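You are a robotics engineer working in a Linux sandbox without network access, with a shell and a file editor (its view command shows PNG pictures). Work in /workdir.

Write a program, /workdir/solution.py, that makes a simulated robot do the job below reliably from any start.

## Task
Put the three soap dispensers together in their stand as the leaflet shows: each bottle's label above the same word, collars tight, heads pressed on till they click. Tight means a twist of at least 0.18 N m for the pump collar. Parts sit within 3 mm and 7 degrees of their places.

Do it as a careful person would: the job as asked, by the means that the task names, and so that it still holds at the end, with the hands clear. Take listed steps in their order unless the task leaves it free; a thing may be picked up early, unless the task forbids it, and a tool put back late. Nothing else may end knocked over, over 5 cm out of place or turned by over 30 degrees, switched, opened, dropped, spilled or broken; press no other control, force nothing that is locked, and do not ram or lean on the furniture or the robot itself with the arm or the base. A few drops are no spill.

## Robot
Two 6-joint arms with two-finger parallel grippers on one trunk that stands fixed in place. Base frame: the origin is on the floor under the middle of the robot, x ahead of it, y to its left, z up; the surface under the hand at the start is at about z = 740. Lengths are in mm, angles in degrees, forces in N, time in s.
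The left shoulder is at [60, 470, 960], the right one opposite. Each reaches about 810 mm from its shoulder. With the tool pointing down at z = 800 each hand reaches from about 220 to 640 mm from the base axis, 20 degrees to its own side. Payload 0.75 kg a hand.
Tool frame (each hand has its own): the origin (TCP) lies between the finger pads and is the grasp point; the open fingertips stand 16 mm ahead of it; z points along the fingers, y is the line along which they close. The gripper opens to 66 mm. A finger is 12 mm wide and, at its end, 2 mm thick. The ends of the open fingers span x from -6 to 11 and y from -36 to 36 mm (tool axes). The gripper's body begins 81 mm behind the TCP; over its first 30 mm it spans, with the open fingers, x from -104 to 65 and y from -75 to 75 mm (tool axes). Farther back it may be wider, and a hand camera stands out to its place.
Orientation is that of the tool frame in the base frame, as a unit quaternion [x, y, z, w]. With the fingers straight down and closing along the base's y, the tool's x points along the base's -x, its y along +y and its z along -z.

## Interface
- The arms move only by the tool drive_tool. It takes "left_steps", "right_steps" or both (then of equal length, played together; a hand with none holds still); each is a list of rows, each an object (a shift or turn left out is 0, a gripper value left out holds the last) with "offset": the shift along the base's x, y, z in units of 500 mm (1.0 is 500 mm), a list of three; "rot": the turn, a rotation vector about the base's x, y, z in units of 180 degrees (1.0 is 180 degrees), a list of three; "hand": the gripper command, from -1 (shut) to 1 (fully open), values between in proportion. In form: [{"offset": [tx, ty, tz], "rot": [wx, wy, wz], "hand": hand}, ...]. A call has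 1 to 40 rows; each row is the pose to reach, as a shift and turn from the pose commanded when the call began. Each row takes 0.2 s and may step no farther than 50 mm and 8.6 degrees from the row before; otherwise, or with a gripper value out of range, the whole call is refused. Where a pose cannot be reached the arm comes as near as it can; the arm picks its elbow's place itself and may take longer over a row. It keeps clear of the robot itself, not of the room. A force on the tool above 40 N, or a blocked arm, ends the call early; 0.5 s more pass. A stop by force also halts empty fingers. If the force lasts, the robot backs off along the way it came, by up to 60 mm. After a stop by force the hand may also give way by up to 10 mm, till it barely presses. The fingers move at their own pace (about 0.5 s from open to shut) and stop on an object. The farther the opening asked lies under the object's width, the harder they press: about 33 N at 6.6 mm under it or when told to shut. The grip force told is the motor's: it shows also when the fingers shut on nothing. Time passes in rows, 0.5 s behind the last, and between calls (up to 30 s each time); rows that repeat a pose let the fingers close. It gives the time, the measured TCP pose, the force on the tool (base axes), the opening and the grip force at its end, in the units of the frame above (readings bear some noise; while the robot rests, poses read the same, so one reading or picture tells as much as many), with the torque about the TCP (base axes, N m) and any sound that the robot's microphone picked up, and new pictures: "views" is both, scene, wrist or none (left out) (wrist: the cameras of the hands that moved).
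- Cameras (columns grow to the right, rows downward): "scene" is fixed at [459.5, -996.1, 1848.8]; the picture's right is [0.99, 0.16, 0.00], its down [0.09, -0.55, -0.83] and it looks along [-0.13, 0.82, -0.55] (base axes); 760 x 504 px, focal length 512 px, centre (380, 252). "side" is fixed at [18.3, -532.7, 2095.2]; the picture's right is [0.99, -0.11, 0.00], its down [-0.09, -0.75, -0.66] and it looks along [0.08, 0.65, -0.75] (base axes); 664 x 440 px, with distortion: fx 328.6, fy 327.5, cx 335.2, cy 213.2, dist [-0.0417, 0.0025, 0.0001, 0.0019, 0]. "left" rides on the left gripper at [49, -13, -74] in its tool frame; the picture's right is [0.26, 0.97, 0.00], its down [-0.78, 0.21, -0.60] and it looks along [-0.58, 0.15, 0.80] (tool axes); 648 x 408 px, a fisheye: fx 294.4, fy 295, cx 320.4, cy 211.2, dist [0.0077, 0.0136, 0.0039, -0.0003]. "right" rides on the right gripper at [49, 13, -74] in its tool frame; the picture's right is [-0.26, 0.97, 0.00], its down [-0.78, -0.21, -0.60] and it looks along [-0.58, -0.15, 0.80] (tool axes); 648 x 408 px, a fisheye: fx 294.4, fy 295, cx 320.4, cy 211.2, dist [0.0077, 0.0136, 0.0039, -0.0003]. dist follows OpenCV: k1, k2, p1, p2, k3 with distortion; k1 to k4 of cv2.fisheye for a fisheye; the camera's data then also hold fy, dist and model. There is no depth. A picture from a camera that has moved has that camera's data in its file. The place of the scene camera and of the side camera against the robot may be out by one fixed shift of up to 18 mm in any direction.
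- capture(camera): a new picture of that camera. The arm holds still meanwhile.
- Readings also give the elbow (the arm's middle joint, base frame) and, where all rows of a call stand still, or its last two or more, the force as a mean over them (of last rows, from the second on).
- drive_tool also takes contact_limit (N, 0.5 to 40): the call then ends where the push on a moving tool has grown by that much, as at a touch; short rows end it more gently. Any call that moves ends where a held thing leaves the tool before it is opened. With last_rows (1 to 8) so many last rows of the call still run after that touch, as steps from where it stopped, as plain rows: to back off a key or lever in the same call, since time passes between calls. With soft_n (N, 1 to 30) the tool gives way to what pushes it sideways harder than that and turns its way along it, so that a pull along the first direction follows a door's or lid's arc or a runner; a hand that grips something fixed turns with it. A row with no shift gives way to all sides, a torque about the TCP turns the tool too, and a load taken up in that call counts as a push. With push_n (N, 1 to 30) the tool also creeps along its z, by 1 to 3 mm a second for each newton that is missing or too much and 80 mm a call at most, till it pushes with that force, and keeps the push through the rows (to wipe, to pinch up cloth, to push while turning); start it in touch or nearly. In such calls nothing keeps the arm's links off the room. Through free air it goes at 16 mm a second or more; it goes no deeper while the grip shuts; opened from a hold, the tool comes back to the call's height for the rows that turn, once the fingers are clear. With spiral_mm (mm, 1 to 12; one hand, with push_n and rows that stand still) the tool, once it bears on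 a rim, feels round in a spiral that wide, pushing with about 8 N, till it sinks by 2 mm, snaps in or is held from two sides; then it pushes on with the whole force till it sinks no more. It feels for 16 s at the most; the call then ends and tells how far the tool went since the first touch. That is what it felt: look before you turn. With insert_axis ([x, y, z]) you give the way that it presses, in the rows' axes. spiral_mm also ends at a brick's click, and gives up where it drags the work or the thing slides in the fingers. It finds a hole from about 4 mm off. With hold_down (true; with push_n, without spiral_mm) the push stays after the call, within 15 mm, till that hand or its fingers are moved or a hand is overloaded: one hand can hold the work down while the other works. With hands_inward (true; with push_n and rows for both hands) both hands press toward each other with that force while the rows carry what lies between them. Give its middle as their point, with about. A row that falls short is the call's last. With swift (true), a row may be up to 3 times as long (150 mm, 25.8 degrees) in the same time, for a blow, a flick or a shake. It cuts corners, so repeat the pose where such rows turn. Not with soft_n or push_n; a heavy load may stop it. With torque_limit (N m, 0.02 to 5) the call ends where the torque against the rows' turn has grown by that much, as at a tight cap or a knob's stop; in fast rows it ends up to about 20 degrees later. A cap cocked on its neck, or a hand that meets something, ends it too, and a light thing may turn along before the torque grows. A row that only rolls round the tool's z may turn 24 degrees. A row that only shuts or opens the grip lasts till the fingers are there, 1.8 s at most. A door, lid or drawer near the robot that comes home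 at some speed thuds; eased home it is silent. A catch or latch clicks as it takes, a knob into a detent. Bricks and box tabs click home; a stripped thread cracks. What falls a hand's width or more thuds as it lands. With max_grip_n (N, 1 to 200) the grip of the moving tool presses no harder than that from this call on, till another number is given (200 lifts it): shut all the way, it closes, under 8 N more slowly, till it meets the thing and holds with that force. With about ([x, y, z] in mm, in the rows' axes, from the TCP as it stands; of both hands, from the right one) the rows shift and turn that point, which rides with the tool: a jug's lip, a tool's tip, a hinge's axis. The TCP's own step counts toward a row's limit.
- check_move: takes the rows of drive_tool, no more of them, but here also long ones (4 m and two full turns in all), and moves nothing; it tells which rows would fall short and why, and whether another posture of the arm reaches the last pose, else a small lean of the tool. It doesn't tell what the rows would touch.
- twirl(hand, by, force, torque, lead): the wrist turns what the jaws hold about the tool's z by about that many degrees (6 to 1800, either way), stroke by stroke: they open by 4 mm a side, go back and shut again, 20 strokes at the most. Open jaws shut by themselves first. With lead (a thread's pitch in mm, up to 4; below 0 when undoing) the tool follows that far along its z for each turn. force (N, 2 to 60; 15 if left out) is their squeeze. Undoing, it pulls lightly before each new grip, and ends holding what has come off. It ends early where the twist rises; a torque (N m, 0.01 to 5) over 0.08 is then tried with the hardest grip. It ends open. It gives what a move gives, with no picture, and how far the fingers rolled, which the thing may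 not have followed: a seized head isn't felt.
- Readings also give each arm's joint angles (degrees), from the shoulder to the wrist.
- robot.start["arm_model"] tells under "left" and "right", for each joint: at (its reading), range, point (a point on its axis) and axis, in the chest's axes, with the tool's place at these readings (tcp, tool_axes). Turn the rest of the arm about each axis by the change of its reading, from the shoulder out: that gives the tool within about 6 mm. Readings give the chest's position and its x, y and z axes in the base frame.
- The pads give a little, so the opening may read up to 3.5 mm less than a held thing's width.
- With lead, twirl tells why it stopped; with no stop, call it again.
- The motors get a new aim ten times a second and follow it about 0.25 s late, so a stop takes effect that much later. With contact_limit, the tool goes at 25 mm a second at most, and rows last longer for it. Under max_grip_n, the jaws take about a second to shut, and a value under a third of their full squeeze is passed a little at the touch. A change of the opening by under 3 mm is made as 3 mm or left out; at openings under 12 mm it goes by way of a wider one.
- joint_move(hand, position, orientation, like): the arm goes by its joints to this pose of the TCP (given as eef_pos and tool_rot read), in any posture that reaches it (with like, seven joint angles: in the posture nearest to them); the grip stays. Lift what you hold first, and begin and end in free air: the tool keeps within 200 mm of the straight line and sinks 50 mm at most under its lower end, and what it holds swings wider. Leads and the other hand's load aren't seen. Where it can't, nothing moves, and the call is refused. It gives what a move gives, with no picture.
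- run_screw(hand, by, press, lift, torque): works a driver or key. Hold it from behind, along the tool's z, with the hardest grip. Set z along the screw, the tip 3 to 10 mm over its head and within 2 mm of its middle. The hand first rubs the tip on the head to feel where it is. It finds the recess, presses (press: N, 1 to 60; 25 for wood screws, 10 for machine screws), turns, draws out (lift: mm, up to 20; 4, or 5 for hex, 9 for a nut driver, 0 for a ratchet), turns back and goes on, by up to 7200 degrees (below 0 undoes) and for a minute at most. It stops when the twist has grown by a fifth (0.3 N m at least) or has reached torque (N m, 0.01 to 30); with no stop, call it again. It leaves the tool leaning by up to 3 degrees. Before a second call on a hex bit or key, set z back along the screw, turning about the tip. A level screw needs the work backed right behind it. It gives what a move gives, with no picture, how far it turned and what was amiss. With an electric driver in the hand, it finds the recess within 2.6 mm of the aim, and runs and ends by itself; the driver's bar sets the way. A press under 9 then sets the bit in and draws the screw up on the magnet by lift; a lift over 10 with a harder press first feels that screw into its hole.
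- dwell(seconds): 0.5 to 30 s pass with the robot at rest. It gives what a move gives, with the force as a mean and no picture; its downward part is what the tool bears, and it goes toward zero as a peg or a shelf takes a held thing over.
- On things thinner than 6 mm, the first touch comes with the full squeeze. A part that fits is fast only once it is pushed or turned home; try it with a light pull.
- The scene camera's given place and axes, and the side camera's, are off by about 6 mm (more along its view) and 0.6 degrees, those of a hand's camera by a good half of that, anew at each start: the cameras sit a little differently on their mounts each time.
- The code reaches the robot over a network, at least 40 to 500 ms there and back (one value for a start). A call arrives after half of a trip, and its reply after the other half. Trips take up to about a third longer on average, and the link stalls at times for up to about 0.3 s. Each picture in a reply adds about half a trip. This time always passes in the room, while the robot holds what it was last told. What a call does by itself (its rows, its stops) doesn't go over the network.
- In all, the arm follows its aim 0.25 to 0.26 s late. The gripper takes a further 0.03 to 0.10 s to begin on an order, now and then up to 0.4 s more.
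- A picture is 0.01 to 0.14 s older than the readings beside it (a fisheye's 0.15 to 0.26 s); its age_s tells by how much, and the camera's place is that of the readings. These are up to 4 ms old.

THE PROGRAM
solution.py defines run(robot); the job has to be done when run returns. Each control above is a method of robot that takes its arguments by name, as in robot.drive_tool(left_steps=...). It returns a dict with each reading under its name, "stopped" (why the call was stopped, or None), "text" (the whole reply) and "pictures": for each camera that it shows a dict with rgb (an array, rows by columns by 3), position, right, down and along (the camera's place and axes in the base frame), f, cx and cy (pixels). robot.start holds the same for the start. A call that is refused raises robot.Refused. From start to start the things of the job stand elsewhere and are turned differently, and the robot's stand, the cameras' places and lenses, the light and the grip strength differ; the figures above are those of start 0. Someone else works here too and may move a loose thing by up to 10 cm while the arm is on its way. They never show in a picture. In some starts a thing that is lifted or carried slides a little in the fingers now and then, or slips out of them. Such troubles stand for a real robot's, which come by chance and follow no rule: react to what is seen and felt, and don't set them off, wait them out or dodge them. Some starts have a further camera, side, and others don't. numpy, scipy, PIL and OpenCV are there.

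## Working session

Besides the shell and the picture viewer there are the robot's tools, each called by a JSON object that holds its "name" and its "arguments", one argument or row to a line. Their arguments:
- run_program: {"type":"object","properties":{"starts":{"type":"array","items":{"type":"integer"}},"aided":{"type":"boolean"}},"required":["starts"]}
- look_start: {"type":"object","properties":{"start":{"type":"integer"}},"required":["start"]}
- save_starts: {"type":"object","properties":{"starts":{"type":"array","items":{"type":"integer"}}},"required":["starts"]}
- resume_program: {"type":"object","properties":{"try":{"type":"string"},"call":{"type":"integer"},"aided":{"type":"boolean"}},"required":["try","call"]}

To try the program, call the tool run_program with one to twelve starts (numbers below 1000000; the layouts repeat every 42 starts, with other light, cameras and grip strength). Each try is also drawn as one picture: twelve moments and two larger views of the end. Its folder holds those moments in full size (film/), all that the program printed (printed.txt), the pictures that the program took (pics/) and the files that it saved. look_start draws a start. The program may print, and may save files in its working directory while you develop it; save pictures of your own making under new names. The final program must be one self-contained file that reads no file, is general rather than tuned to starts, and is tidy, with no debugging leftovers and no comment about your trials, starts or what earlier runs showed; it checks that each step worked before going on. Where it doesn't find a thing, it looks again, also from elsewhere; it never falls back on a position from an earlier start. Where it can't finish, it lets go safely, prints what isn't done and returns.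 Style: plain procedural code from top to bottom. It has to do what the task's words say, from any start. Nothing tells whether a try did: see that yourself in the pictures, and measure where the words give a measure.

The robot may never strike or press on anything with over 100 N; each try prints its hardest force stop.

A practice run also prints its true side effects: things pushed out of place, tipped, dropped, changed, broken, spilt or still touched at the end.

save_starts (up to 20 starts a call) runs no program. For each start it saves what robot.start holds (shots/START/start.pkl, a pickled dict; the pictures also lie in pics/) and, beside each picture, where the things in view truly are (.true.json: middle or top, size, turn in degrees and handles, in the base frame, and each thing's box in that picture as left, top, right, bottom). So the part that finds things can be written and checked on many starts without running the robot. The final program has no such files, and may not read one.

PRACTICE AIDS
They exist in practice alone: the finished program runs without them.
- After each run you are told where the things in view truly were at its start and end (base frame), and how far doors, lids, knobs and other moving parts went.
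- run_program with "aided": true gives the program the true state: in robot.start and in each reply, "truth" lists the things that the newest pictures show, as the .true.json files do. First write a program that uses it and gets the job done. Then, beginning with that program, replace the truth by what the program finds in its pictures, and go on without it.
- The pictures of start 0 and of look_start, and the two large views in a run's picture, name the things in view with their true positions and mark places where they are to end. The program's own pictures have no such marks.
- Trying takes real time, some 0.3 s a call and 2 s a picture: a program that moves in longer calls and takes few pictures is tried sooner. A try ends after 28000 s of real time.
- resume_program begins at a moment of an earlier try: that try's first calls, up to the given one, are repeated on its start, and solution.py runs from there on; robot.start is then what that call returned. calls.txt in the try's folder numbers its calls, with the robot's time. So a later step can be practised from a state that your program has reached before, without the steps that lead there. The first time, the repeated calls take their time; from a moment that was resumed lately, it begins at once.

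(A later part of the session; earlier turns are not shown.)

{"name": "run_program", "arguments": {
  "starts": [1247,1249,1226,1218,1219,1220,1221,1222,1223,1227,1229,1235],
  "aided": true
}}

```text
start 1247: the program ran to its end; ended at 1548 s after 599 calls; force stops 9, the hardest at 40 N; side effects: none; picture: runs/023_start1247/film.png
truly, at the start (base frame, mm): dispenser stand middle [556.0, 207.0, 769.0], turned 115.0 degrees; blue dispenser bottle middle [463.0, 391.0, 805.0], turned 78.0 degrees; soap pump middle [556.0, -55.0, 816.0], turned -89.0 degrees; pump spring middle [311.0, -39.0, 760.0], turned 59.0 degrees; green dispenser bottle middle [522.0, 696.0, 765.0], turned -24.0 degrees; neck seal middle [438.0, 153.0, 756.0], turned -174.0 degrees; soap pump middle [556.0, -110.0, 816.0], turned -89.0 degrees; pump spring middle [407.0, -132.0, 760.0], turned 80.0 degrees; orange dispenser bottle middle [565.0, 513.0, 805.0], turned 100.0 degrees; soap pump middle [557.0, -165.0, 816.0], turned -89.0 degrees; pump spring middle [342.0, -91.0, 760.0], turned 70.0 degrees; pump collar middle [304.0, 369.0, 761.0], turned 140.0 degrees; pump head middle [310.0, 57.0, 762.0], turned -105.0 degrees; pump collar middle [342.0, 549.0, 761.0], turned 148.0 degrees; pump head middle [471.0, -43.0, 762.0], turned 28.0 degrees; pump collar middle [417.0, 217.0, 761.0], turned 169.0 degrees
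truly, at the end (base frame, mm): dispenser stand middle [332.0, -48.0, 769.0], turned 92.0 degrees; blue dispenser bottle middle [335.0, -138.0, 817.0], turned 90.0 degrees; soap pump middle [330.0, 42.0, 854.0], turned -98.0 degrees; pump spring middle [334.0, -139.0, 888.0], turned 46.0 degrees; green dispenser bottle middle [332.0, -48.0, 817.0], turned 93.0 degrees; soap pump middle [332.0, -49.0, 854.0], turned -37.0 degrees; orange dispenser bottle middle [330.0, 41.0, 817.0], turned 91.0 degrees; soap pump middle [334.0, -139.0, 854.0], turned -77.0 degrees; pump spring middle [332.0, -48.0, 888.0], turned 73.0 degrees; pump collar middle [335.0, -138.0, 871.0], turned -76.0 degrees; pump head middle [342.0, 43.0, 907.0], turned 92.0 degrees; pump collar middle [330.0, 41.0, 871.0], turned 56.0 degrees; pump head middle [343.0, -49.0, 907.0], turned 90.0 degrees; pump collar middle [332.0, -48.0, 871.0], turned 67.0 degrees; pump head middle [346.0, -138.0, 907.0], turned 92.0 degrees; dispenser board middle [453.0, 179.0, 746.0], turned -89.0 degrees
Dispenser 1: done
Dispenser 2: done
Dispenser 3: done

start 1249: the program ran to its end; ended at 1648 s after 630 calls; force stops 19, the hardest at 40 N; side effects: none; picture: runs/023_start1249/film.png
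truly, at the start (base frame, mm): dispenser stand middle [512.0, -76.0, 768.0], turned -179.0 degrees; blue dispenser bottle middle [496.0, 91.0, 805.0], turned 10.0 degrees; neck seal middle [300.0, 9.0, 756.0], turned -65.0 degrees; soap pump middle [545.0, -274.0, 816.0], turned -90.0 degrees; pump spring middle [420.0, -148.0, 760.0], turned -176.0 degrees; green dispenser bottle middle [618.0, 120.0, 805.0], turned 71.0 degrees; neck seal middle [334.0, 127.0, 756.0], turned -16.0 degrees; soap pump middle [545.0, -329.0, 816.0], turned -90.0 degrees; pump spring middle [407.0, 190.0, 760.0], turned -103.0 degrees; orange dispenser bottle middle [581.0, 363.0, 805.0], turned 122.0 degrees; neck seal middle [583.0, 295.0, 756.0], turned -117.0 degrees; soap pump middle [545.0, -384.0, 816.0], turned -90.0 degrees; pump spring middle [293.0, 99.0, 760.0], turned -167.0 degrees; pump collar middle [341.0, 333.0, 761.0], turned 73.0 degrees; pump head middle [352.0, -172.0, 762.0], turned -123.0 degrees; pump collar middle [421.0, -192.0, 761.0], turned -88.0 degrees
truly, at the end (base frame, mm): dispenser stand middle [321.0, -47.0, 769.0], turned 90.0 degrees; blue dispenser bottle middle [322.0, -136.0, 817.0], turned 90.0 degrees; soap pump middle [322.0, 43.0, 854.0], turned -29.0 degrees; pump spring middle [321.0, -136.0, 888.0], turned -67.0 degrees; green dispenser bottle middle [322.0, -47.0, 817.0], turned 91.0 degrees; soap pump middle [323.0, -47.0, 854.0], turned -42.0 degrees; pump spring middle [323.0, -47.0, 888.0], turned -132.0 degrees; orange dispenser bottle middle [323.0, 43.0, 817.0], turned 90.0 degrees; soap pump middle [321.0, -136.0, 854.0], turned -64.0 degrees; pump spring middle [321.0, 44.0, 888.0], turned 163.0 degrees; pump collar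 middle [323.0, 43.0, 871.0], turned 34.0 degrees; pump head middle [332.0, -136.0, 907.0], turned 91.0 degrees; pump collar middle [322.0, -47.0, 871.0], turned -141.0 degrees; pump head middle [334.0, -47.0, 907.0], turned 90.0 degrees; pump collar middle [322.0, -136.0, 871.0], turned -71.0 degrees; pump head middle [332.0, 49.0, 907.0], turned 117.0 degrees
Dispenser 1: done
Dispenser 2: done
Dispenser 3: done

start 1226: the program ran to its end; ended at 1157 s after 441 calls; force stops 1, the hardest at 40 N; side effects: none; picture: runs/023_start1226/film.png
truly, at the start (base frame, mm): dispenser stand middle [595.0, 260.0, 769.0], turned 97.0 degrees; blue dispenser bottle middle [352.0, 490.0, 805.0], turned -64.0 degrees; neck seal middle [498.0, 617.0, 756.0], turned -75.0 degrees; soap pump middle [548.0, -57.0, 816.0], turned -90.0 degrees; pump spring middle [382.0, 82.0, 760.0], turned -113.0 degrees; green dispenser bottle middle [530.0, 518.0, 805.0], turned -31.0 degrees; neck seal middle [631.0, 543.0, 750.0], turned -33.0 degrees; soap pump middle [548.0, -112.0, 816.0], turned -90.0 degrees; pump spring middle [587.0, 80.0, 760.0], turned -105.0 degrees; orange dispenser bottle middle [428.0, 495.0, 805.0], turned 13.0 degrees; neck seal middle [426.0, 295.0, 756.0], turned 179.0 degrees; soap pump middle [548.0, -167.0, 816.0], turned -90.0 degrees; pump spring middle [480.0, -177.0, 760.0], turned 161.0 degrees; pump collar middle [542.0, 449.0, 761.0], turned 107.0 degrees; pump head middle [433.0, -3.0, 762.0], turned 27.0 degrees; pump collar middle [393.0, 601.0, 761.0], turned 17.0 degrees
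truly, at the end (base frame, mm): dispenser stand middle [321.0, -53.0, 769.0], turned 90.0 degrees; blue dispenser bottle middle [321.0, -143.0, 817.0], turned 89.0 degrees; soap pump middle [322.0, -53.0, 854.0], turned -75.0 degrees; pump spring middle [321.0, 37.0, 888.0], turned 149.0 degrees; green dispenser bottle middle [321.0, -53.0, 817.0], turned 90.0 degrees; pump spring middle [321.0, -53.0, 888.0], turned -133.0 degrees; orange dispenser bottle middle [321.0, 37.0, 817.0], turned 92.0 degrees; soap pump middle [322.0, -143.0, 854.0], turned -77.0 degrees; pump spring middle [322.0, -143.0, 888.0], turned -171.0 degrees; pump collar middle [321.0, -53.0, 871.0], turned 33.0 degrees; pump head middle [333.0, -143.0, 907.0], turned 90.0 degrees; pump collar middle [321.0, 37.0, 871.0], turned -75.0 degrees; pump head middle [333.0, 37.0, 907.0], turned 89.0 degrees; pump collar middle [321.0, -143.0, 871.0], turned -102.0 degrees; pump head middle [333.0, -53.0, 907.0], turned 91.0 degrees; dispenser board middle [449.0, 178.0, 746.0], turned -90.0 degrees
Dispenser 1: done
Dispenser 2: done
Dispenser 3: done

start 1218: the program ran to its end; ended at 2523 s after 616 calls; force stops 1, the hardest at 40 N; side effects: none; picture: runs/023_start1218/film.png
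truly, at the start (base frame, mm): dispenser stand middle [570.0, 168.0, 769.0], turned -107.0 degrees; blue dispenser bottle middle [611.0, 353.0, 805.0], turned -168.0 degrees; neck seal middle [350.0, 453.0, 756.0], turned 12.0 degrees; soap pump middle [543.0, -43.0, 816.0], turned -90.0 degrees; pump spring middle [293.0, 94.0, 760.0], turned -61.0 degrees; green dispenser bottle middle [601.0, 712.0, 765.0], turned -17.0 degrees; neck seal middle [416.0, 357.0, 756.0], turned -39.0 degrees; soap pump middle [542.0, -98.0, 816.0], turned -90.0 degrees; pump spring middle [466.0, -13.0, 760.0], turned -67.0 degrees; orange dispenser bottle middle [432.0, 260.0, 805.0], turned -178.0 degrees; neck seal middle [401.0, 439.0, 756.0], turned -73.0 degrees; soap pump middle [542.0, -153.0, 816.0], turned -90.0 degrees; pump spring middle [405.0, 31.0, 760.0], turned -5.0 degrees; pump collar middle [325.0, 326.0, 761.0], turned -8.0 degrees; pump head middle [425.0, 129.0, 762.0], turned -161.0 degrees; pump collar middle [508.0, 519.0, 761.0], turned 137.0 degrees
truly, at the end (base frame, mm): dispenser stand middle [318.0, -54.0, 769.0], turned -90.0 degrees; blue dispenser bottle middle [317.0, 36.0, 817.0], turned -91.0 degrees; soap pump middle [318.0, 36.0, 854.0], turned -73.0 degrees; pump spring middle [461.0, 437.0, 760.0], turned -2.0 degrees; green dispenser bottle middle [318.0, -54.0, 817.0], turned -91.0 degrees; soap pump middle [318.0, -55.0, 854.0], turned -63.0 degrees; pump spring middle [466.0, -13.0, 760.0], turned -67.0 degrees; orange dispenser bottle middle [318.0, -144.0, 817.0], turned -90.0 degrees; soap pump middle [319.0, -143.0, 854.0], turned -75.0 degrees; pump spring middle [570.0, 491.0, 760.0], turned 54.0 degrees; pump collar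 middle [318.0, -144.0, 871.0], turned 141.0 degrees; pump head middle [531.0, 442.0, 762.0], turned -121.0 degrees; pump collar middle [317.0, 36.0, 871.0], turned 66.0 degrees; pump head middle [450.0, -214.0, 762.0], turned -16.0 degrees; pump collar middle [318.0, -54.0, 871.0], turned 155.0 degrees; pump head middle [499.0, 380.0, 762.0], turned 89.0 degrees
Dispenser 1: not done: spring, head
Dispenser 2: not done: spring, head
Dispenser 3: not done: collar, spring, head

start 1219: the program ran to its end; ended at 1636 s after 507 calls; force stops 0; side effects: none; picture: runs/023_start1219/film.png
truly, at the start (base frame, mm): dispenser stand middle [466.0, 189.0, 769.0], turned -101.0 degrees; blue dispenser bottle middle [587.0, 471.0, 805.0], turned -105.0 degrees; neck seal middle [440.0, 383.0, 756.0], turned 101.0 degrees; soap pump middle [549.0, -55.0, 816.0], turned -90.0 degrees; pump spring middle [384.0, -196.0, 760.0], turned 96.0 degrees; green dispenser bottle middle [608.0, 680.0, 765.0], turned -81.0 degrees; neck seal middle [405.0, 567.0, 756.0], turned -101.0 degrees; soap pump middle [549.0, -110.0, 816.0], turned -90.0 degrees; pump spring middle [579.0, 94.0, 760.0], turned -23.0 degrees; orange dispenser bottle middle [374.0, 397.0, 805.0], turned -17.0 degrees; neck seal middle [286.0, 359.0, 756.0], turned 156.0 degrees; soap pump middle [549.0, -165.0, 816.0], turned -90.0 degrees; pump collar middle [468.0, 558.0, 761.0], turned 134.0 degrees; pump head middle [596.0, 253.0, 762.0], turned 79.0 degrees; pump collar middle [331.0, 484.0, 761.0], turned 120.0 degrees; pump head middle [329.0, -175.0, 762.0], turned -24.0 degrees
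truly, at the end (base frame, mm): dispenser stand middle [316.0, -51.0, 769.0], turned -90.0 degrees; blue dispenser bottle middle [316.0, 38.0, 817.0], turned -90.0 degrees; soap pump middle [316.0, 39.0, 854.0], turned -77.0 degrees; pump spring middle [316.0, -53.0, 888.0], turned 112.0 degrees; green dispenser bottle middle [316.0, -51.0, 817.0], turned -91.0 degrees; soap pump middle [317.0, -142.0, 854.0], turned -74.0 degrees; pump spring middle [316.0, 39.0, 888.0], turned -57.0 degrees; orange dispenser bottle middle [317.0, -141.0, 817.0], turned -91.0 degrees; soap pump middle [316.0, -52.0, 854.0], turned -70.0 degrees; pump spring middle [318.0, -142.0, 888.0], turned -45.0 degrees; pump collar middle [316.0, 38.0, 871.0], turned 50.0 degrees; pump head middle [304.0, 41.0, 907.0], turned -104.0 degrees; pump collar middle [316.0, -51.0, 871.0], turned 164.0 degrees; pump head middle [306.0, -142.0, 907.0], turned -89.0 degrees; pump collar middle [317.0, -141.0, 871.0], turned 126.0 degrees; pump head middle [304.0, -52.0, 907.0], turned -89.0 degrees
Dispenser 1: done
Dispenser 2: done
Dispenser 3: done

start 1220: the program ran to its end; ended at 1283 s after 452 calls; force stops 0; side effects: none; picture: runs/023_start1220/film.png
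truly, at the start (base frame, mm): dispenser stand middle [520.0, 138.0, 769.0], turned -91.0 degrees; blue dispenser bottle middle [566.0, 468.0, 805.0], turned -104.0 degrees; neck seal middle [498.0, 576.0, 756.0], turned 84.0 degrees; soap pump middle [556.0, -97.0, 816.0], turned -91.0 degrees; pump spring middle [432.0, 222.0, 760.0], turned -102.0 degrees; green dispenser bottle middle [476.0, 319.0, 805.0], turned 75.0 degrees; neck seal middle [621.0, 358.0, 756.0], turned 74.0 degrees; soap pump middle [555.0, -152.0, 816.0], turned -91.0 degrees; pump spring middle [391.0, -229.0, 760.0], turned -165.0 degrees; orange dispenser bottle middle [365.0, 310.0, 805.0], turned 166.0 degrees; neck seal middle [379.0, 211.0, 756.0], turned -163.0 degrees; soap pump middle [554.0, -207.0, 816.0], turned -91.0 degrees; pump spring middle [292.0, 312.0, 760.0], turned -169.0 degrees; pump collar middle [380.0, 457.0, 761.0], turned 70.0 degrees; pump head middle [627.0, -231.0, 762.0], turned -178.0 degrees; pump collar middle [298.0, -4.0, 761.0], turned 175.0 degrees
truly, at the end (base frame, mm): dispenser stand middle [331.0, -51.0, 769.0], turned -91.0 degrees; blue dispenser bottle middle [332.0, 39.0, 817.0], turned -91.0 degrees; soap pump middle [332.0, 38.0, 854.0], turned -65.0 degrees; pump spring middle [332.0, 38.0, 888.0], turned -131.0 degrees; green dispenser bottle middle [330.0, -51.0, 817.0], turned -91.0 degrees; soap pump middle [329.0, -141.0, 854.0], turned -80.0 degrees; pump spring middle [329.0, -141.0, 888.0], turned -119.0 degrees; orange dispenser bottle middle [330.0, -141.0, 817.0], turned -92.0 degrees; soap pump middle [331.0, -51.0, 854.0], turned 162.0 degrees; pump spring middle [330.0, -51.0, 888.0], turned -90.0 degrees; pump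 collar middle [332.0, 39.0, 871.0], turned -1.0 degrees; pump head middle [318.0, -141.0, 907.0], turned -89.0 degrees; pump collar middle [330.0, -51.0, 871.0], turned -153.0 degrees; pump head middle [321.0, 41.0, 907.0], turned -105.0 degrees; pump collar middle [330.0, -141.0, 871.0], turned 102.0 degrees; pump head middle [319.0, -51.0, 907.0], turned -91.0 degrees
Dispenser 1: done
Dispenser 2: done
Dispenser 3: done

start 1221: the program ran to its end; ended at 1167 s after 436 calls; force stops 0; side effects: none; picture: runs/023_start1221/film.png
truly, at the start (base frame, mm): dispenser stand middle [504.0, -15.0, 769.0], turned -90.0 degrees; blue dispenser bottle middle [545.0, 306.0, 805.0], turned -145.0 degrees; neck seal middle [419.0, 172.0, 756.0], turned -163.0 degrees; soap pump middle [545.0, -250.0, 816.0], turned -90.0 degrees; pump spring middle [401.0, -184.0, 760.0], turned 92.0 degrees; green dispenser bottle middle [608.0, 391.0, 805.0], turned 138.0 degrees; neck seal middle [330.0, 212.0, 756.0], turned -175.0 degrees; soap pump middle [546.0, -305.0, 816.0], turned -90.0 degrees; pump spring middle [569.0, -164.0, 760.0], turned 158.0 degrees; orange dispenser bottle middle [448.0, 291.0, 805.0], turned 82.0 degrees; neck seal middle [535.0, 378.0, 756.0], turned 176.0 degrees; soap pump middle [546.0, -360.0, 816.0], turned -90.0 degrees; pump spring middle [419.0, 128.0, 760.0], turned 98.0 degrees; pump collar middle [450.0, 435.0, 756.0], turned -16.0 degrees; pump head middle [455.0, -434.0, 762.0], turned -124.0 degrees; pump collar middle [291.0, 92.0, 761.0], turned -175.0 degrees
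truly, at the end (base frame, mm): dispenser stand middle [317.0, -49.0, 769.0], turned -92.0 degrees; blue dispenser bottle middle [321.0, 41.0, 817.0], turned -92.0 degrees; soap pump middle [314.0, -139.0, 854.0], turned -59.0 degrees; pump spring middle [314.0, -139.0, 888.0], turned 107.0 degrees; green dispenser bottle middle [317.0, -49.0, 817.0], turned -93.0 degrees; soap pump middle [318.0, -50.0, 854.0], turned -52.0 degrees; pump spring middle [317.0, -50.0, 888.0], turned -25.0 degrees; orange dispenser bottle middle [314.0, -139.0, 817.0], turned -90.0 degrees; soap pump middle [320.0, 41.0, 854.0], turned -51.0 degrees; pump spring middle [320.0, 41.0, 888.0], turned 89.0 degrees; pump collar middle [314.0, -139.0, 871.0], turned -175.0 degrees; pump head middle [307.0, -49.0, 907.0], turned -92.0 degrees; pump collar middle [317.0, -49.0, 871.0], turned 112.0 degrees; pump head middle [309.0, 38.0, 907.0], turned -78.0 degrees; pump collar middle [321.0, 41.0, 871.0], turned -119.0 degrees; pump holder middle [545.0, -305.0, 794.0], turned -90.0 degrees
Dispenser 1: done
Dispenser 2: done
Dispenser 3: done

start 1222: the program ran to its end; ended at 1183 s after 456 calls; force stops 0; side effects: none; picture: runs/023_start1222/film.png
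truly, at the start (base frame, mm): dispenser stand middle [506.0, 247.0, 769.0], turned 86.0 degrees; blue dispenser bottle middle [381.0, 565.0, 805.0], turned -168.0 degrees; neck seal middle [639.0, 390.0, 751.0], turned -43.0 degrees; soap pump middle [552.0, -24.0, 816.0], turned -91.0 degrees; pump spring middle [527.0, 74.0, 760.0], turned -11.0 degrees; green dispenser bottle middle [508.0, 526.0, 805.0], turned 162.0 degrees; neck seal middle [324.0, 393.0, 756.0], turned 160.0 degrees; soap pump middle [551.0, -79.0, 816.0], turned -91.0 degrees; pump spring middle [460.0, -17.0, 760.0], turned -46.0 degrees; orange dispenser bottle middle [324.0, 330.0, 805.0], turned -13.0 degrees; neck seal middle [396.0, 397.0, 756.0], turned 174.0 degrees; soap pump middle [550.0, -134.0, 816.0], turned -91.0 degrees; pump spring middle [411.0, 239.0, 760.0], turned 10.0 degrees; pump collar middle [626.0, 216.0, 761.0], turned 39.0 degrees; pump head middle [325.0, 241.0, 762.0], turned -178.0 degrees; pump collar middle [468.0, 629.0, 761.0], turned 11.0 degrees
truly, at the end (base frame, mm): dispenser stand middle [320.0, -44.0, 769.0], turned 89.0 degrees; blue dispenser bottle middle [319.0, -134.0, 817.0], turned 88.0 degrees; soap pump middle [321.0, 46.0, 854.0], turned -52.0 degrees; pump spring middle [322.0, 46.0, 888.0], turned 158.0 degrees; green dispenser bottle middle [320.0, -44.0, 817.0], turned 87.0 degrees; soap pump middle [320.0, -43.0, 854.0], turned -81.0 degrees; orange dispenser bottle middle [321.0, 46.0, 817.0], turned 91.0 degrees; soap pump middle [318.0, -134.0, 854.0], turned -67.0 degrees; pump collar middle [319.0, -134.0, 871.0], turned 23.0 degrees; pump head middle [333.0, 46.0, 907.0], turned 88.0 degrees; pump collar middle [321.0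, 46.0, 871.0], turned -80.0 degrees; pump head middle [332.0, -44.0, 907.0], turned 89.0 degrees; pump collar middle [320.0, -44.0, 871.0], turned -174.0 degrees; pump head middle [330.0, -134.0, 907.0], turned 89.0 degrees; dispenser board middle [456.0, 212.0, 746.0], turned -91.0 degrees
Dispenser 1: done
Dispenser 2: done
Dispenser 3: done

start 1223: the program ran to its end; ended at 1119 s after 468 calls; force stops 0; side effects: none; picture: runs/023_start1223/film.png
truly, at the start (base frame, mm): dispenser stand middle [463.0, -73.0, 769.0], turned -91.0 degrees; blue dispenser bottle middle [563.0, 33.0, 805.0], turned -125.0 degrees; neck seal middle [339.0, 302.0, 756.0], turned 146.0 degrees; soap pump middle [499.0, -308.0, 816.0], turned -91.0 degrees; pump spring middle [447.0, 99.0, 760.0], turned -95.0 degrees; green dispenser bottle middle [464.0, 458.0, 765.0], turned 1.0 degrees; neck seal middle [577.0, 341.0, 756.0], turned -157.0 degrees; soap pump middle [499.0, -363.0, 816.0], turned -91.0 degrees; pump spring middle [566.0, -41.0, 760.0], turned -110.0 degrees; orange dispenser bottle middle [363.0, 97.0, 805.0], turned -80.0 degrees; neck seal middle [407.0, 179.0, 756.0], turned 16.0 degrees; soap pump middle [498.0, -418.0, 816.0], turned -91.0 degrees; pump spring middle [396.0, 38.0, 760.0], turned -65.0 degrees; pump collar middle [330.0, -17.0, 761.0], turned -169.0 degrees; pump head middle [270.0, -397.0, 762.0], turned -8.0 degrees; pump collar middle [552.0, -103.0, 761.0], turned -66.0 degrees
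truly, at the end (base frame, mm): dispenser stand middle [303.0, -46.0, 769.0], turned -94.0 degrees; blue dispenser bottle middle [310.0, 44.0, 817.0], turned -96.0 degrees; soap pump middle [296.0, -136.0, 854.0], turned -55.0 degrees; pump spring middle [304.0, -45.0, 888.0], turned -116.0 degrees; green dispenser bottle middle [303.0, -46.0, 817.0], turned -93.0 degrees; soap pump middle [310.0, 43.0, 854.0], turned -51.0 degrees; orange dispenser bottle middle [297.0, -136.0, 817.0], turned -95.0 degrees; soap pump middle [303.0, -46.0, 854.0], turned -35.0 degrees; pump spring middle [310.0, 44.0, 888.0], turned -116.0 degrees; pump collar middle [297.0, -136.0, 871.0], turned 176.0 degrees; pump head middle [299.0, 44.0, 907.0], turned -93.0 degrees; pump collar middle [310.0, 44.0, 871.0], turned -53.0 degrees; pump head middle [292.0, -44.0, 907.0], turned -95.0 degrees; pump collar middle [303.0, -46.0, 871.0], turned -130.0 degrees; pump head middle [285.0, -135.0, 907.0], turned -95.0 degrees; pump holder middle [497.0, -363.0, 794.0], turned -91.0 degrees
Dispenser 1: done
Dispenser 2: done
Dispenser 3: done

start 1227: the program ran to its end; ended at 992 s after 393 calls; force stops 0; side effects: none; picture: runs/023_start1227/film.png
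truly, at the start (base frame, mm): dispenser stand middle [510.0, 111.0, 769.0], turned -91.0 degrees; blue dispenser bottle middle [588.0, 437.0, 805.0], turned -58.0 degrees; neck seal middle [363.0, 375.0, 756.0], turned 66.0 degrees; soap pump middle [548.0, -124.0, 816.0], turned -91.0 degrees; pump spring middle [393.0, 286.0, 760.0], turned 36.0 degrees; green dispenser bottle middle [571.0, 544.0, 805.0], turned 176.0 degrees; neck seal middle [385.0, 239.0, 756.0], turned 0.0 degrees; soap pump middle [547.0, -179.0, 816.0], turned -91.0 degrees; pump spring middle [360.0, -247.0, 760.0], turned 22.0 degrees; orange dispenser bottle middle [613.0, 255.0, 805.0], turned 46.0 degrees; neck seal middle [329.0, 421.0, 756.0], turned -27.0 degrees; soap pump middle [547.0, -234.0, 816.0], turned -91.0 degrees; pump spring middle [605.0, -40.0, 760.0], turned 132.0 degrees; pump collar middle [409.0, 525.0, 761.0], turned 120.0 degrees; pump head middle [605.0, 49.0, 762.0], turned 137.0 degrees; pump collar middle [439.0, 65.0, 761.0], turned 177.0 degrees
truly, at the end (base frame, mm): dispenser stand middle [336.0, -42.0, 769.0], turned -88.0 degrees; blue dispenser bottle middle [333.0, 48.0, 817.0], turned -90.0 degrees; soap pump middle [333.0, 47.0, 854.0], turned -58.0 degrees; pump spring middle [334.0, 48.0, 888.0], turned 7.0 degrees; green dispenser bottle middle [336.0, -42.0, 817.0], turned -90.0 degrees; neck seal middle [336.0, -42.0, 869.0], turned -60.0 degrees; soap pump middle [339.0, -132.0, 854.0], turned 134.0 degrees; pump spring middle [337.0, -42.0, 888.0], turned 26.0 degrees; orange dispenser bottle middle [339.0, -132.0, 817.0], turned -90.0 degrees; soap pump middle [336.0, -42.0, 854.0], turned -71.0 degrees; pump spring middle [604.0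, -41.0, 760.0], turned 132.0 degrees; pump collar middle [333.0, 48.0, 871.0], turned 44.0 degrees; pump head middle [605.0, 49.0, 762.0], turned 137.0 degrees; pump collar middle [336.0, -42.0, 871.0], turned 61.0 degrees; pump head middle [430.0, -380.0, 750.0], turned 90.0 degrees; pump collar middle [339.0, -132.0, 871.0], turned -39.0 degrees
Dispenser 1: not done: head
Dispenser 2: not done: head
Dispenser 3: not done: spring, head

start 1229: the program ran to its end; ended at 1200 s after 442 calls; force stops 0; side effects: none; picture: runs/023_start1229/film.png
truly, at the start (base frame, mm): dispenser stand middle [445.0, 70.0, 769.0], turned 73.0 degrees; blue dispenser bottle middle [557.0, 452.0, 805.0], turned -69.0 degrees; neck seal middle [372.0, 435.0, 756.0], turned 59.0 degrees; soap pump middle [505.0, -159.0, 816.0], turned -91.0 degrees; pump spring middle [559.0, -13.0, 760.0], turned -45.0 degrees; green dispenser bottle middle [467.0, 512.0, 805.0], turned 55.0 degrees; neck seal middle [267.0, 112.0, 756.0], turned -3.0 degrees; soap pump middle [504.0, -214.0, 816.0], turned -91.0 degrees; pump spring middle [407.0, -328.0, 760.0], turned 101.0 degrees; orange dispenser bottle middle [436.0, 410.0, 805.0], turned 65.0 degrees; neck seal middle [554.0, 163.0, 756.0], turned -45.0 degrees; soap pump middle [502.0, -269.0, 816.0], turned -91.0 degrees; pump spring middle [273.0, -216.0, 760.0], turned -63.0 degrees; pump collar middle [306.0, 309.0, 761.0], turned -16.0 degrees; pump head middle [299.0, -113.0, 762.0], turned -150.0 degrees; pump collar middle [270.0, -11.0, 761.0], turned -103.0 degrees
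truly, at the end (base frame, mm): dispenser stand middle [303.0, -46.0, 769.0], turned 90.0 degrees; blue dispenser bottle middle [302.0, -136.0, 817.0], turned 92.0 degrees; soap pump middle [303.0, 45.0, 854.0], turned -63.0 degrees; green dispenser bottle middle [302.0, -46.0, 817.0], turned 88.0 degrees; soap pump middle [303.0, -46.0, 854.0], turned -61.0 degrees; pump spring middle [302.0, -136.0, 888.0], turned 134.0 degrees; orange dispenser bottle middle [304.0, 45.0, 817.0], turned 90.0 degrees; soap pump middle [301.0, -135.0, 854.0], turned -60.0 degrees; pump spring middle [302.0, -47.0, 888.0], turned -49.0 degrees; pump collar middle [304.0, 45.0, 871.0], turned -58.0 degrees; pump head middle [314.0, -46.0, 907.0], turned 91.0 degrees; pump collar middle [302.0, -136.0, 871.0], turned -130.0 degrees; pump head middle [313.0, -136.0, 907.0], turned 89.0 degrees; pump collar middle [302.0, -46.0, 871.0], turned -41.0 degrees; pump head middle [315.0, 45.0, 907.0], turned 89.0 degrees; pump holder middle [503.0, -213.0, 794.0], turned -91.0 degrees
Dispenser 1: done
Dispenser 2: done
Dispenser 3: done

start 1235: the program ran to its end; ended at 1616 s after 473 calls; force stops 0; side effects: none; picture: runs/023_start1235/film.png
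truly, at the start (base frame, mm): dispenser stand middle [522.0, -24.0, 769.0], turned 95.0 degrees; blue dispenser bottle middle [396.0, 343.0, 805.0], turned -162.0 degrees; neck seal middle [423.0, 263.0, 756.0], turned -94.0 degrees; soap pump middle [507.0, -278.0, 816.0], turned -89.0 degrees; pump spring middle [337.0, 91.0, 760.0], turned -8.0 degrees; green dispenser bottle middle [612.0, 185.0, 794.0], turned 180.0 degrees; neck seal middle [343.0, 174.0, 756.0], turned -135.0 degrees; soap pump middle [508.0, -333.0, 816.0], turned -89.0 degrees; pump spring middle [312.0, -410.0, 760.0], turned 124.0 degrees; orange dispenser bottle middle [374.0, -135.0, 805.0], turned 145.0 degrees; neck seal middle [292.0, 211.0, 756.0], turned -173.0 degrees; soap pump middle [509.0, -388.0, 816.0], turned -89.0 degrees; pump spring middle [375.0, 79.0, 760.0], turned 13.0 degrees; pump collar middle [504.0, 406.0, 757.0], turned 143.0 degrees; pump head middle [317.0, -266.0, 762.0], turned 151.0 degrees; pump collar middle [437.0, 0.0, 761.0], turned 37.0 degrees
truly, at the end (base frame, mm): dispenser stand middle [302.0, -51.0, 769.0], turned 89.0 degrees; blue dispenser bottle middle [301.0, -141.0, 817.0], turned 87.0 degrees; soap pump middle [302.0, -50.0, 854.0], turned -43.0 degrees; pump spring middle [302.0, -50.0, 888.0], turned -76.0 degrees; green dispenser bottle middle [302.0, -51.0, 817.0], turned 88.0 degrees; neck seal middle [301.0, -140.0, 869.0], turned 35.0 degrees; soap pump middle [304.0, 40.0, 854.0], turned -45.0 degrees; pump spring middle [300.0, -141.0, 888.0], turned 164.0 degrees; orange dispenser bottle middle [303.0, 39.0, 817.0], turned 87.0 degrees; neck seal middle [304.0, 39.0, 869.0], turned 142.0 degrees; soap pump middle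 [301.0, -141.0, 854.0], turned -61.0 degrees; pump spring middle [303.0, 40.0, 888.0], turned -51.0 degrees; pump collar middle [301.0, -141.0, 871.0], turned -45.0 degrees; pump head middle [317.0, -266.0, 762.0], turned 151.0 degrees; pump collar middle [302.0, -51.0, 871.0], turned 10.0 degrees; pump head middle [613.0, -304.0, 753.0], turned 161.0 degrees
Dispenser 1: not done: head
Dispenser 2: not done: spring, head
Dispenser 3: not done: head
```

```bash
cd /workdir; for s in runs/023_*; do echo == $s; grep -n "##\|CAP\|thud\|AIM" $s/dev.txt | grep -v "Dispenser" | cut -c1-170; done
```

```text
== runs/023_start1218
279:312 811s ## Trying again, as the collar has not come tight.
282:313 813s ## Trying again, as the collar does not show where it was.
291:317 828s ## Trying again, as the collar is not on its seat.
330:328 916s ## Trying again, as the collar is no longer where it was.
364:338 1000s ## Trying again, as the collar is no longer where it was.
575:559 2086s ## Trying again, as the collar is no longer where it was.
655:612 2505s ## Trying again, as the collar is no longer where it was.
656:612 2505s CAP
== runs/023_start1219
108:88 459s ## Trying again, as the bottle is no longer where it was.
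407:456 1471s AIM 9.4
== runs/023_start1220
341:405 1065s AIM 7.2
364:427 1137s ## Trying again, as the head is no longer where it was.
== runs/023_start1221
326:380 990s AIM 10.8
334:390 1029s AIM 11.6
356:412 1103s AIM -13.7
== runs/023_start1222
338:411 1056s AIM 8.9
358:428 1101s AIM -12.9
== runs/023_start1223
58:58 237s ## Trying again, as the stand is no longer where it was.
340:422 1007s AIM 10.0
358:445 1059s AIM -13.5
== runs/023_start1226
43:26 152s ## Trying again, as the stand is no longer where it was.
358:402 1051s AIM 9.0
376:420 1097s AIM -13.6
== runs/023_start1227
215:262 677s ## Trying again, as the collar is no longer where it was.
310:389 958s ## Trying again, as the rack cannot be moved.
311:389 958s ## Trying again, as the rack cannot be moved.
312:389 958s ## Trying again, as the rack cannot be moved.
313:389 958s ## Trying again, as the rack cannot be moved.
314:389 958s ## Trying again, as the rack cannot be moved.
315:389 958s ## Trying again, as the rack cannot be moved.
316:389 958s ## Trying again, as the rack cannot be moved.
317:389 958s ## Trying again, as the rack cannot be moved.
318:389 958s ## Trying again, as the rack cannot be moved.
== runs/023_start1229
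355:394 1081s AIM 8.5
373:412 1126s AIM -12.7
== runs/023_start1235
55:38 235s ## Trying again, as the spring is no longer where it was.
314:342 938s ## Trying again, as the spring sits askew.
349:373 1022s ## Trying again, as the spring is no longer where it was.
407:412 1256s ## Trying again, as the spring did not come between the fingers.
452:439 1417s ## Trying again, as the spring is out of reach.
478:459 1557s ## Trying again, as a move was refused: row 1 steps farther than a row can; nothing moved.
480:460 1565s ## Trying again, as a move was refused: row 1 steps farther than a row can; nothing moved.
482:461 1574s ## Trying again, as a move was refused: row 1 steps farther than a row can; nothing moved.
484:462 1583s ## Trying again, as a move was refused: row 1 steps farther than a row can; nothing moved.
486:464 1598s ## Trying again, as a move was refused: row 1 steps farther than a row can; nothing moved.
== runs/023_start1247
108:90 311s ## Trying again, as a move ended early: stopped in row 6 (left hand): the held thing left the tool; the commanded pose is now the measured one.
110:93 315s ## Trying again, as the bottle has left the hand.
278:273 771s ## Trying again, as a move ended early: stopped in row 5 (left hand): the held thing left the tool; the commanded pose is now the measured one.
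280:276 775s ## Trying again, as the seal has left the hand.
480:540 1392s ## Trying again, as the head is no longer where it was.
501:556 1442s AIM 11.5
519:577 1492s AIM -12.6
== runs/023_start1249
487:521 1323s ## Trying again, as the spring is no longer where it was.
540:574 1474s AIM 5.8
548:584 1512s AIM 6.2
572:607 1587s AIM -13.6
```

```bash
cd /workdir; for s in 1249 1219 1220 1221; do echo == $s; grep -A8 "AIM\|press 1[26]" runs/023_start$s/dev.txt | grep "AIM\|inspect\|  !" | cut -c1-170; done
```

```text
== 1249
572 1465s     inspect head d [-0.6  0.2  0.2] [0.  0.  0.9] s0.47/176 ('T', [408, -391], 119.0, 0, [752.0, 773.0])
572 1465s     inspect head d [-0.8  0.2  0.2] [-0.2  0.8  0.9] s0.44/191 ('T', [408, -391], 119.0, 0, [752.0, 773.0])
572 1465s     inspect head d [-1.   0.2  0.2] [-0.4  1.4  0.6] s0.44/190 ('T', [408, -391], 119.0, 0, [752.0, 773.0])
574 1474s     inspect head d [-0.4  0.5  0.3] [0.  0.  5.8] s0.54/578 ('T', [408, -391], 119.0, 0, [752.0, 773.0])
574 1474s     inspect head d [0.4 0.4 0.3] [-0.7 -2.6  2.3] s0.54/613 ('T', [408, -391], 119.0, 0, [752.0, 773.0])
574 1474s     inspect head d [0.4 0.3 0.3] [-1.  -2.8  1.9] s0.54/596 ('T', [408, -391], 119.0, 0, [752.0, 773.0])
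574 1474s AIM 5.8
582 1502s     inspect head d [-0.4  0.3 -0.1] [0.  0.  5.9] s0.46/208 ('T', [408, -391], 119.0, 0, [752.0, 773.0])
582 1502s     inspect head d [-1.4  0.1 -0.5] [-1.   2.3 -0.4] s0.46/202 ('T', [408, -391], 119.0, 0, [752.0, 773.0])
582 1502s     inspect head d [-2.5  0.1 -1.3] [-1.2  5.1 -0.6] s0.46/197 ('T', [408, -391], 119.0, 0, [752.0, 773.0])
584 1512s     inspect head d [0.  0.3 0.9] [0.  0.  6.2] s0.52/626 ('T', [408, -391], 119.0, 0, [752.0, 773.0])
584 1512s     inspect head d [0.6 0.1 0.9] [-1.3 -2.6  2.4] s0.52/618 ('T', [408, -391], 119.0, 0, [752.0, 773.0])
584 1512s     inspect head d [0.7 0.2 1. ] [-1.1 -2.7  2.7] s0.51/637 ('T', [408, -391], 119.0, 0, [752.0, 773.0])
584 1512s AIM 6.2
592 1539s     inspect head d [ 0.6 -0.9 -2.5] [0.  0.  1.1] s0.27/206 ('T', [408, -391], 119.0, 0, [752.0, 773.0])
592 1539s     inspect head d [ 0.6  0.3 -2.7] [ 4.3 -0.1  0.4] s0.26/204 ('T', [408, -391], 119.0, 0, [752.0, 773.0])
592 1539s     inspect head d [ 5.2 -0.4 -3.6] [  0.7 -15.1   2.3] s0.30/198 ('T', [408, -391], 119.0, 0, [752.0, 773.0])
594 1549s     inspect head d [ 3.  -1.1  3.4] [0.  0.  3.5] s0.26/622 ('T', [408, -391], 119.0, 0, [752.0, 773.0])
594 1549s     inspect head d [ 0.1 -0.   0. ] [-0.   0.   0.4] s0.31/608 ('T', [408, -391], 119.0, 0, [752.0, 773.0])
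594 1549s     inspect head d [2.8 0.3 6.1] [-11.7  -5.6  -1.2] s0.32/632 ('T', [408, -391], 119.0, 0, [752.0, 773.0])
594 1549s     inspect head d [ 3. -0.  6.] [-12.9  -6.2   0.2] s0.30/623 ('T', [408, -391], 119.0, 0, [752.0, 773.0])
607 1587s     inspect head d [ 0.7  0.3 -0.2] [  0.    0.  -13.6] s0.62/208 ('T', [408, -391], 119.0, 0, [752.0, 773.0])
607 1587s     inspect head d [ 1.1 -0.2  1.2] [-0.4  0.3 -2.2] s0.52/204 ('T', [408, -391], 119.0, 0, [752.0, 773.0])
607 1587s     inspect head d [ 1.5 -0.2  1.8] [-0.2 -0.6 -0.3] s0.51/204 ('T', [408, -391], 119.0, 0, [752.0, 773.0])
607 1587s AIM -13.6
612 1599s     inspect head d [-0.1  0.1 -0.1] [-0.   0.  -0.9] s0.60/208 ('T', [408, -391], 119.0, 0, [752.0, 773.0])
612 1599s     inspect head d [0.2 0.3 0.4] [ 1.2 -1.1 -0.9] s0.61/207 ('T', [408, -391], 119.0, 0, [752.0, 773.0])
612 1599s     inspect head d [0.2 0.3 0.2] [ 1.1 -0.9 -0.9] s0.61/207 ('T', [408, -391], 119.0, 0, [752.0, 773.0])
624 1628s   ! ['heard: snap']
626 1631s     inspect head d [-0.3  0.4  0.4] [0.  0.  0.3] s0.64/211 ('T', [332, -136], 91.0, 0, [896.0, 917.0])
626 1631s     inspect head d [-0.5  0.5  1. ] [0.4 1.  0.3] s0.64/213 ('T', [332, -136], 91.0, 0, [896.0, 917.0])
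626 1631s     inspect head d [-0.5  0.5  1. ] [0.4 1.  0.4] s0.64/212 ('T', [332, -136], 91.0, 0, [896.0, 917.0])
== 1219
454 1467s   ! ['heard: snap']
456 1471s     inspect head d [ 0.3 -0.4  0.2] [-0.  -0.   9.4] s0.64/214 ('T', [305, -53], -80.0, 0, [896.0, 918.0])
456 1471s     inspect head d [ 0.5 -0.7  0.3] [ 0.  -0.8  9. ] s0.64/197 ('T', [305, -53], -80.0, 0, [896.0, 918.0])
456 1471s     inspect head d [ 0.5 -1.   0.4] [-1.  -0.7  8.6] s0.64/195 ('T', [305, -53], -80.0, 0, [896.0, 918.0])
456 1471s AIM 9.4
461 1484s     inspect head d [-0.5 -0.4  1. ] [-0.  -0.   0.8] s0.65/211 ('T', [304, -52], -89.0, 0, [897.0, 918.0])
461 1484s     inspect head d [-0.1 -0.6  0.8] [-0.6 -0.7  0.8] s0.64/208 ('T', [304, -52], -89.0, 0, [897.0, 918.0])
461 1484s     inspect head d [-0.4 -0.6  1.2] [-0.5 -0.3  0.7] s0.65/211 ('T', [304, -52], -89.0, 0, [897.0, 918.0])
476 1525s   ! ['heard: snap']
478 1529s     inspect head d [ 0.5 -0.1  0.9] [-0.  -0.   4.5] s0.47/208 ('T', [305, 41], -104.0, 0, [896.0, 918.0])
478 1529s     inspect head d [0.  0.4 2. ] [1.5 0.3 0.8] s0.45/208 ('T', [305, 41], -104.0, 0, [896.0, 918.0])
478 1529s     inspect head d [0.1 0.4 2.1] [1.8 0.1 0.8] s0.45/211 ('T', [305, 41], -104.0, 0, [896.0, 918.0])
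480 1539s     inspect head d [ 0.3 -0.1  1.2] [-0.  -0.   2.2] s0.45/665 ('T', [305, 41], -104.0, 0, [896.0, 918.0])
480 1539s     inspect head d [-0.1  0.4  1.2] [1.4 1.5 0.2] s0.45/665 ('T', [305, 41], -104.0, 0, [896.0, 918.0])
480 1539s     inspect head d [-0.1  0.4  1.3] [1.2 1.4 0.2] s0.45/666 ('T', [305, 41], -104.0, 0, [896.0, 918.0])
493 1583s   ! ['heard: snap']
495 1586s     inspect head d [0.4 0.1 1.7] [-0.  -0.   0.1] s0.65/191 ('T', [306, -142], -89.0, 1, [896.0, 918.0])
495 1586s     inspect head d [2.7 0.3 1. ] [ 0.7 -6.1  0.1] s0.67/185 ('T', [306, -142], -89.0, 1, [896.0, 918.0])
495 1586s     inspect head d [2.8 0.3 0.9] [ 0.9 -6.4  0.1] s0.67/187 ('T', [306, -142], -89.0, 1, [896.0, 918.0])
== 1220
403 1062s   ! ['heard: snap']
405 1065s     inspect head d [-0.2 -0.   1.2] [-0.  -0.   7.2] s0.61/190 ('T', [318, -143], -82.0, 1, [896.0, 918.0])
405 1065s     inspect head d [-0.8 -0.4  2.3] [-0.8  2.1  5.8] s0.61/187 ('T', [318, -143], -82.0, 1, [896.0, 918.0])
405 1065s     inspect head d [-1.5 -0.3  2.5] [-0.7  4.1  5.9] s0.61/184 ('T', [318, -143], -82.0, 1, [896.0, 918.0])
405 1065s AIM 7.2
410 1076s     inspect head d [-0.4 -0.2  0.2] [-0.  -0.   1.2] s0.61/191 ('T', [318, -141], -89.0, 1, [896.0, 918.0])
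410 1076s     inspect head d [ 0.  -0.2  1.3] [-0.  -2.3  1.1] s0.61/190 ('T', [318, -141], -89.0, 1, [896.0, 918.0])
410 1076s     inspect head d [ 0.3 -0.1  2.8] [-0.7 -2.2  1.2] s0.61/191 ('T', [318, -141], -89.0, 1, [896.0, 918.0])
423 1109s     inspect head d [ 0.6 -0.7  2.2] [-0.  -0.   1.5] s0.51/193 ('T', [321, 41], -105.0, 0, [896.0, 918.0])
423 1109s     inspect head d [ 0.2 -0.4  2.7] [ 0.7  0.7 -0.2] s0.51/194 ('T', [321, 41], -105.0, 0, [896.0, 918.0])
423 1109s     inspect head d [ 0.3 -0.4  2.8] [ 0.6  0.4 -0.3] s0.51/194 ('T', [321, 41], -105.0, 0, [896.0, 918.0])
425 1118s     inspect head d [ 0.6 -0.8  1.8] [ 0.  -0.  -0.7] s0.53/636 ('T', [321, 41], -105.0, 0, [896.0, 918.0])
425 1118s     inspect head d [ 1.  -0.8  1.8] [-0.2 -1.2 -0.5] s0.54/633 ('T', [321, 41], -105.0, 0, [896.0, 918.0])
425 1118s     inspect head d [ 1.  -1.   1.9] [-0.7 -1.2 -0.6] s0.54/634 ('T', [321, 41], -105.0, 0, [896.0, 918.0])
446 1261s   ! ['heard: snap']
448 1265s     inspect head d [-0.1 -0.5 -1.4] [ 0.  -0.  -1.1] s0.59/193 ('T', [321, 41], -105.0, 0, [897.0, 918.0])
448 1265s     inspect head d [ 0.1 -0.5 -1.3] [-0.6 -0.6 -0.6] s0.59/192 ('T', [321, 41], -105.0, 0, [897.0, 918.0])
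448 1265s     inspect head d [-0.2 -0.6 -1.7] [-0.7  0.5 -0.9] s0.59/192 ('T', [321, 41], -105.0, 0, [897.0, 918.0])
== 1221
376 976s   ! ['heard: snap']
378 980s     inspect head d [ 0.1 -0.3  2.8] [ 0.   0.  -2.5] s0.53/187 ('T', [309, 38], -81.0, 1, [896.0, 918.0])
378 980s     inspect head d [-0.9 -0.6  2.8] [-0.8  4.1 -1.2] s0.53/187 ('T', [309, 38], -81.0, 1, [896.0, 918.0])
378 980s     inspect head d [-0.4 -1.4  3.8] [-3.1  2.2 -2.2] s0.53/181 ('T', [309, 38], -81.0, 1, [896.0, 918.0])
380 990s     inspect head d [-0.  -0.6  0.1] [ 0.   0.  10.8] s0.61/592 ('T', [309, 38], -81.0, 1, [896.0, 918.0])
380 990s     inspect head d [ 0.6 -0.4 -0.2] [ 0.3 -2.7 -0.9] s0.53/618 ('T', [309, 38], -81.0, 1, [896.0, 918.0])
380 990s     inspect head d [ 0.6 -0.5 -0.2] [ 0.2 -2.8 -0.9] s0.53/620 ('T', [309, 38], -81.0, 1, [896.0, 918.0])
380 990s AIM 10.8
388 1019s     inspect head d [0.6 0.5 2.8] [ 0.   0.  -2.2] s0.54/188 ('T', [309, 38], -80.0, 1, [896.0, 919.0])
388 1019s     inspect head d [-0.7  0.3  2.8] [-0.2  4.9 -1.7] s0.55/188 ('T', [309, 38], -80.0, 1, [896.0, 919.0])
388 1019s     inspect head d [-0.8  0.2  2.9] [-0.5  5.4 -1.8] s0.54/179 ('T', [309, 38], -80.0, 1, [896.0, 919.0])
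390 1029s     inspect head d [0.4 0.2 0.7] [ 0.   0.  11.6] s0.62/595 ('T', [309, 38], -80.0, 1, [896.0, 919.0])
390 1029s     inspect head d [0.7 0.2 0.2] [-1.3 -1.7 -1.2] s0.55/617 ('T', [309, 38], -80.0, 1, [896.0, 919.0])
390 1029s     inspect head d [0.7 0.3 0.2] [-1.1 -1.8 -1.5] s0.55/619 ('T', [309, 38], -80.0, 1, [896.0, 919.0])
390 1029s AIM 11.6
398 1058s     inspect head d [-0.1  0.6  1.8] [ 0.   0.  -0.3] s0.53/189 ('T', [309, 38], -78.0, 1, [896.0, 919.0])
398 1058s     inspect head d [-1.1  0.7  2.3] [ 1.2  4.5 -0.4] s0.53/188 ('T', [309, 38], -78.0, 1, [896.0, 919.0])
398 1058s     inspect head d [-1.2  0.8  2.5] [ 1.3  4.9 -0.2] s0.52/181 ('T', [309, 38], -78.0, 1, [896.0, 919.0])
400 1067s     inspect head d [-0.3  0.6 -1.9] [ 0.   0.  -0.9] s0.52/611 ('T', [309, 38], -78.0, 1, [896.0, 919.0])
400 1067s     inspect head d [ 0.2  0.4 -1.6] [-0.2 -2.  -0.9] s0.53/618 ('T', [309, 38], -78.0, 1, [896.0, 919.0])
400 1067s     inspect head d [ 0.3  0.6 -1.4] [ 0.5 -2.5 -1. ] s0.53/619 ('T', [309, 38], -78.0, 1, [896.0, 919.0])
410 1100s   ! ['heard: snap']
412 1103s     inspect head d [ 0.4 -0.5  1.3] [ -0.   -0.  -13.7] s0.61/202 ('T', [309, 38], -78.0, 1, [896.0, 918.0])
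412 1103s     inspect head d [-0.2 -0.7  1.9] [-0.9  1.2  0.5] s0.51/203 ('T', [309, 38], -78.0, 1, [896.0, 918.0])
412 1103s     inspect head d [ 0.5 -0.7  1.3] [-0.3  0.1 -0.7] s0.51/204 ('T', [309, 38], -78.0, 1, [896.0, 918.0])
412 1103s AIM -13.7
417 1115s     inspect head d [-0.8  0.3  2.1] [-0.  -0.  -0.6] s0.62/202 ('T', [309, 38], -78.0, 1, [896.0, 918.0])
417 1115s     inspect head d [-1.   0.   1.9] [-1.1  1.3 -0.4] s0.62/207 ('T', [309, 38], -78.0, 1, [896.0, 918.0])
417 1115s     inspect head d [ 0.8 -2.3 -0.2] [-6.4 -1.4 -0.1] s0.64/186 ('T', [309, 38], -78.0, 1, [896.0, 918.0])
430 1145s   ! ['heard: snap']
432 1148s     inspect head d [1.3 0.2 1.7] [-0.   0.   0.2] s0.64/192 ('T', [307, -49], -92.0, 1, [896.0, 918.0])
432 1148s     inspect head d [ 1.9 -0.2  1.3] [-1.1 -1.7  0.1] s0.64/190 ('T', [307, -49], -92.0, 1, [896.0, 918.0])
432 1148s     inspect head d [ 1.8 -0.2  1.5] [-1.3 -1.7  0.2] s0.64/191 ('T', [307, -49], -92.0, 1, [896.0, 918.0])
```

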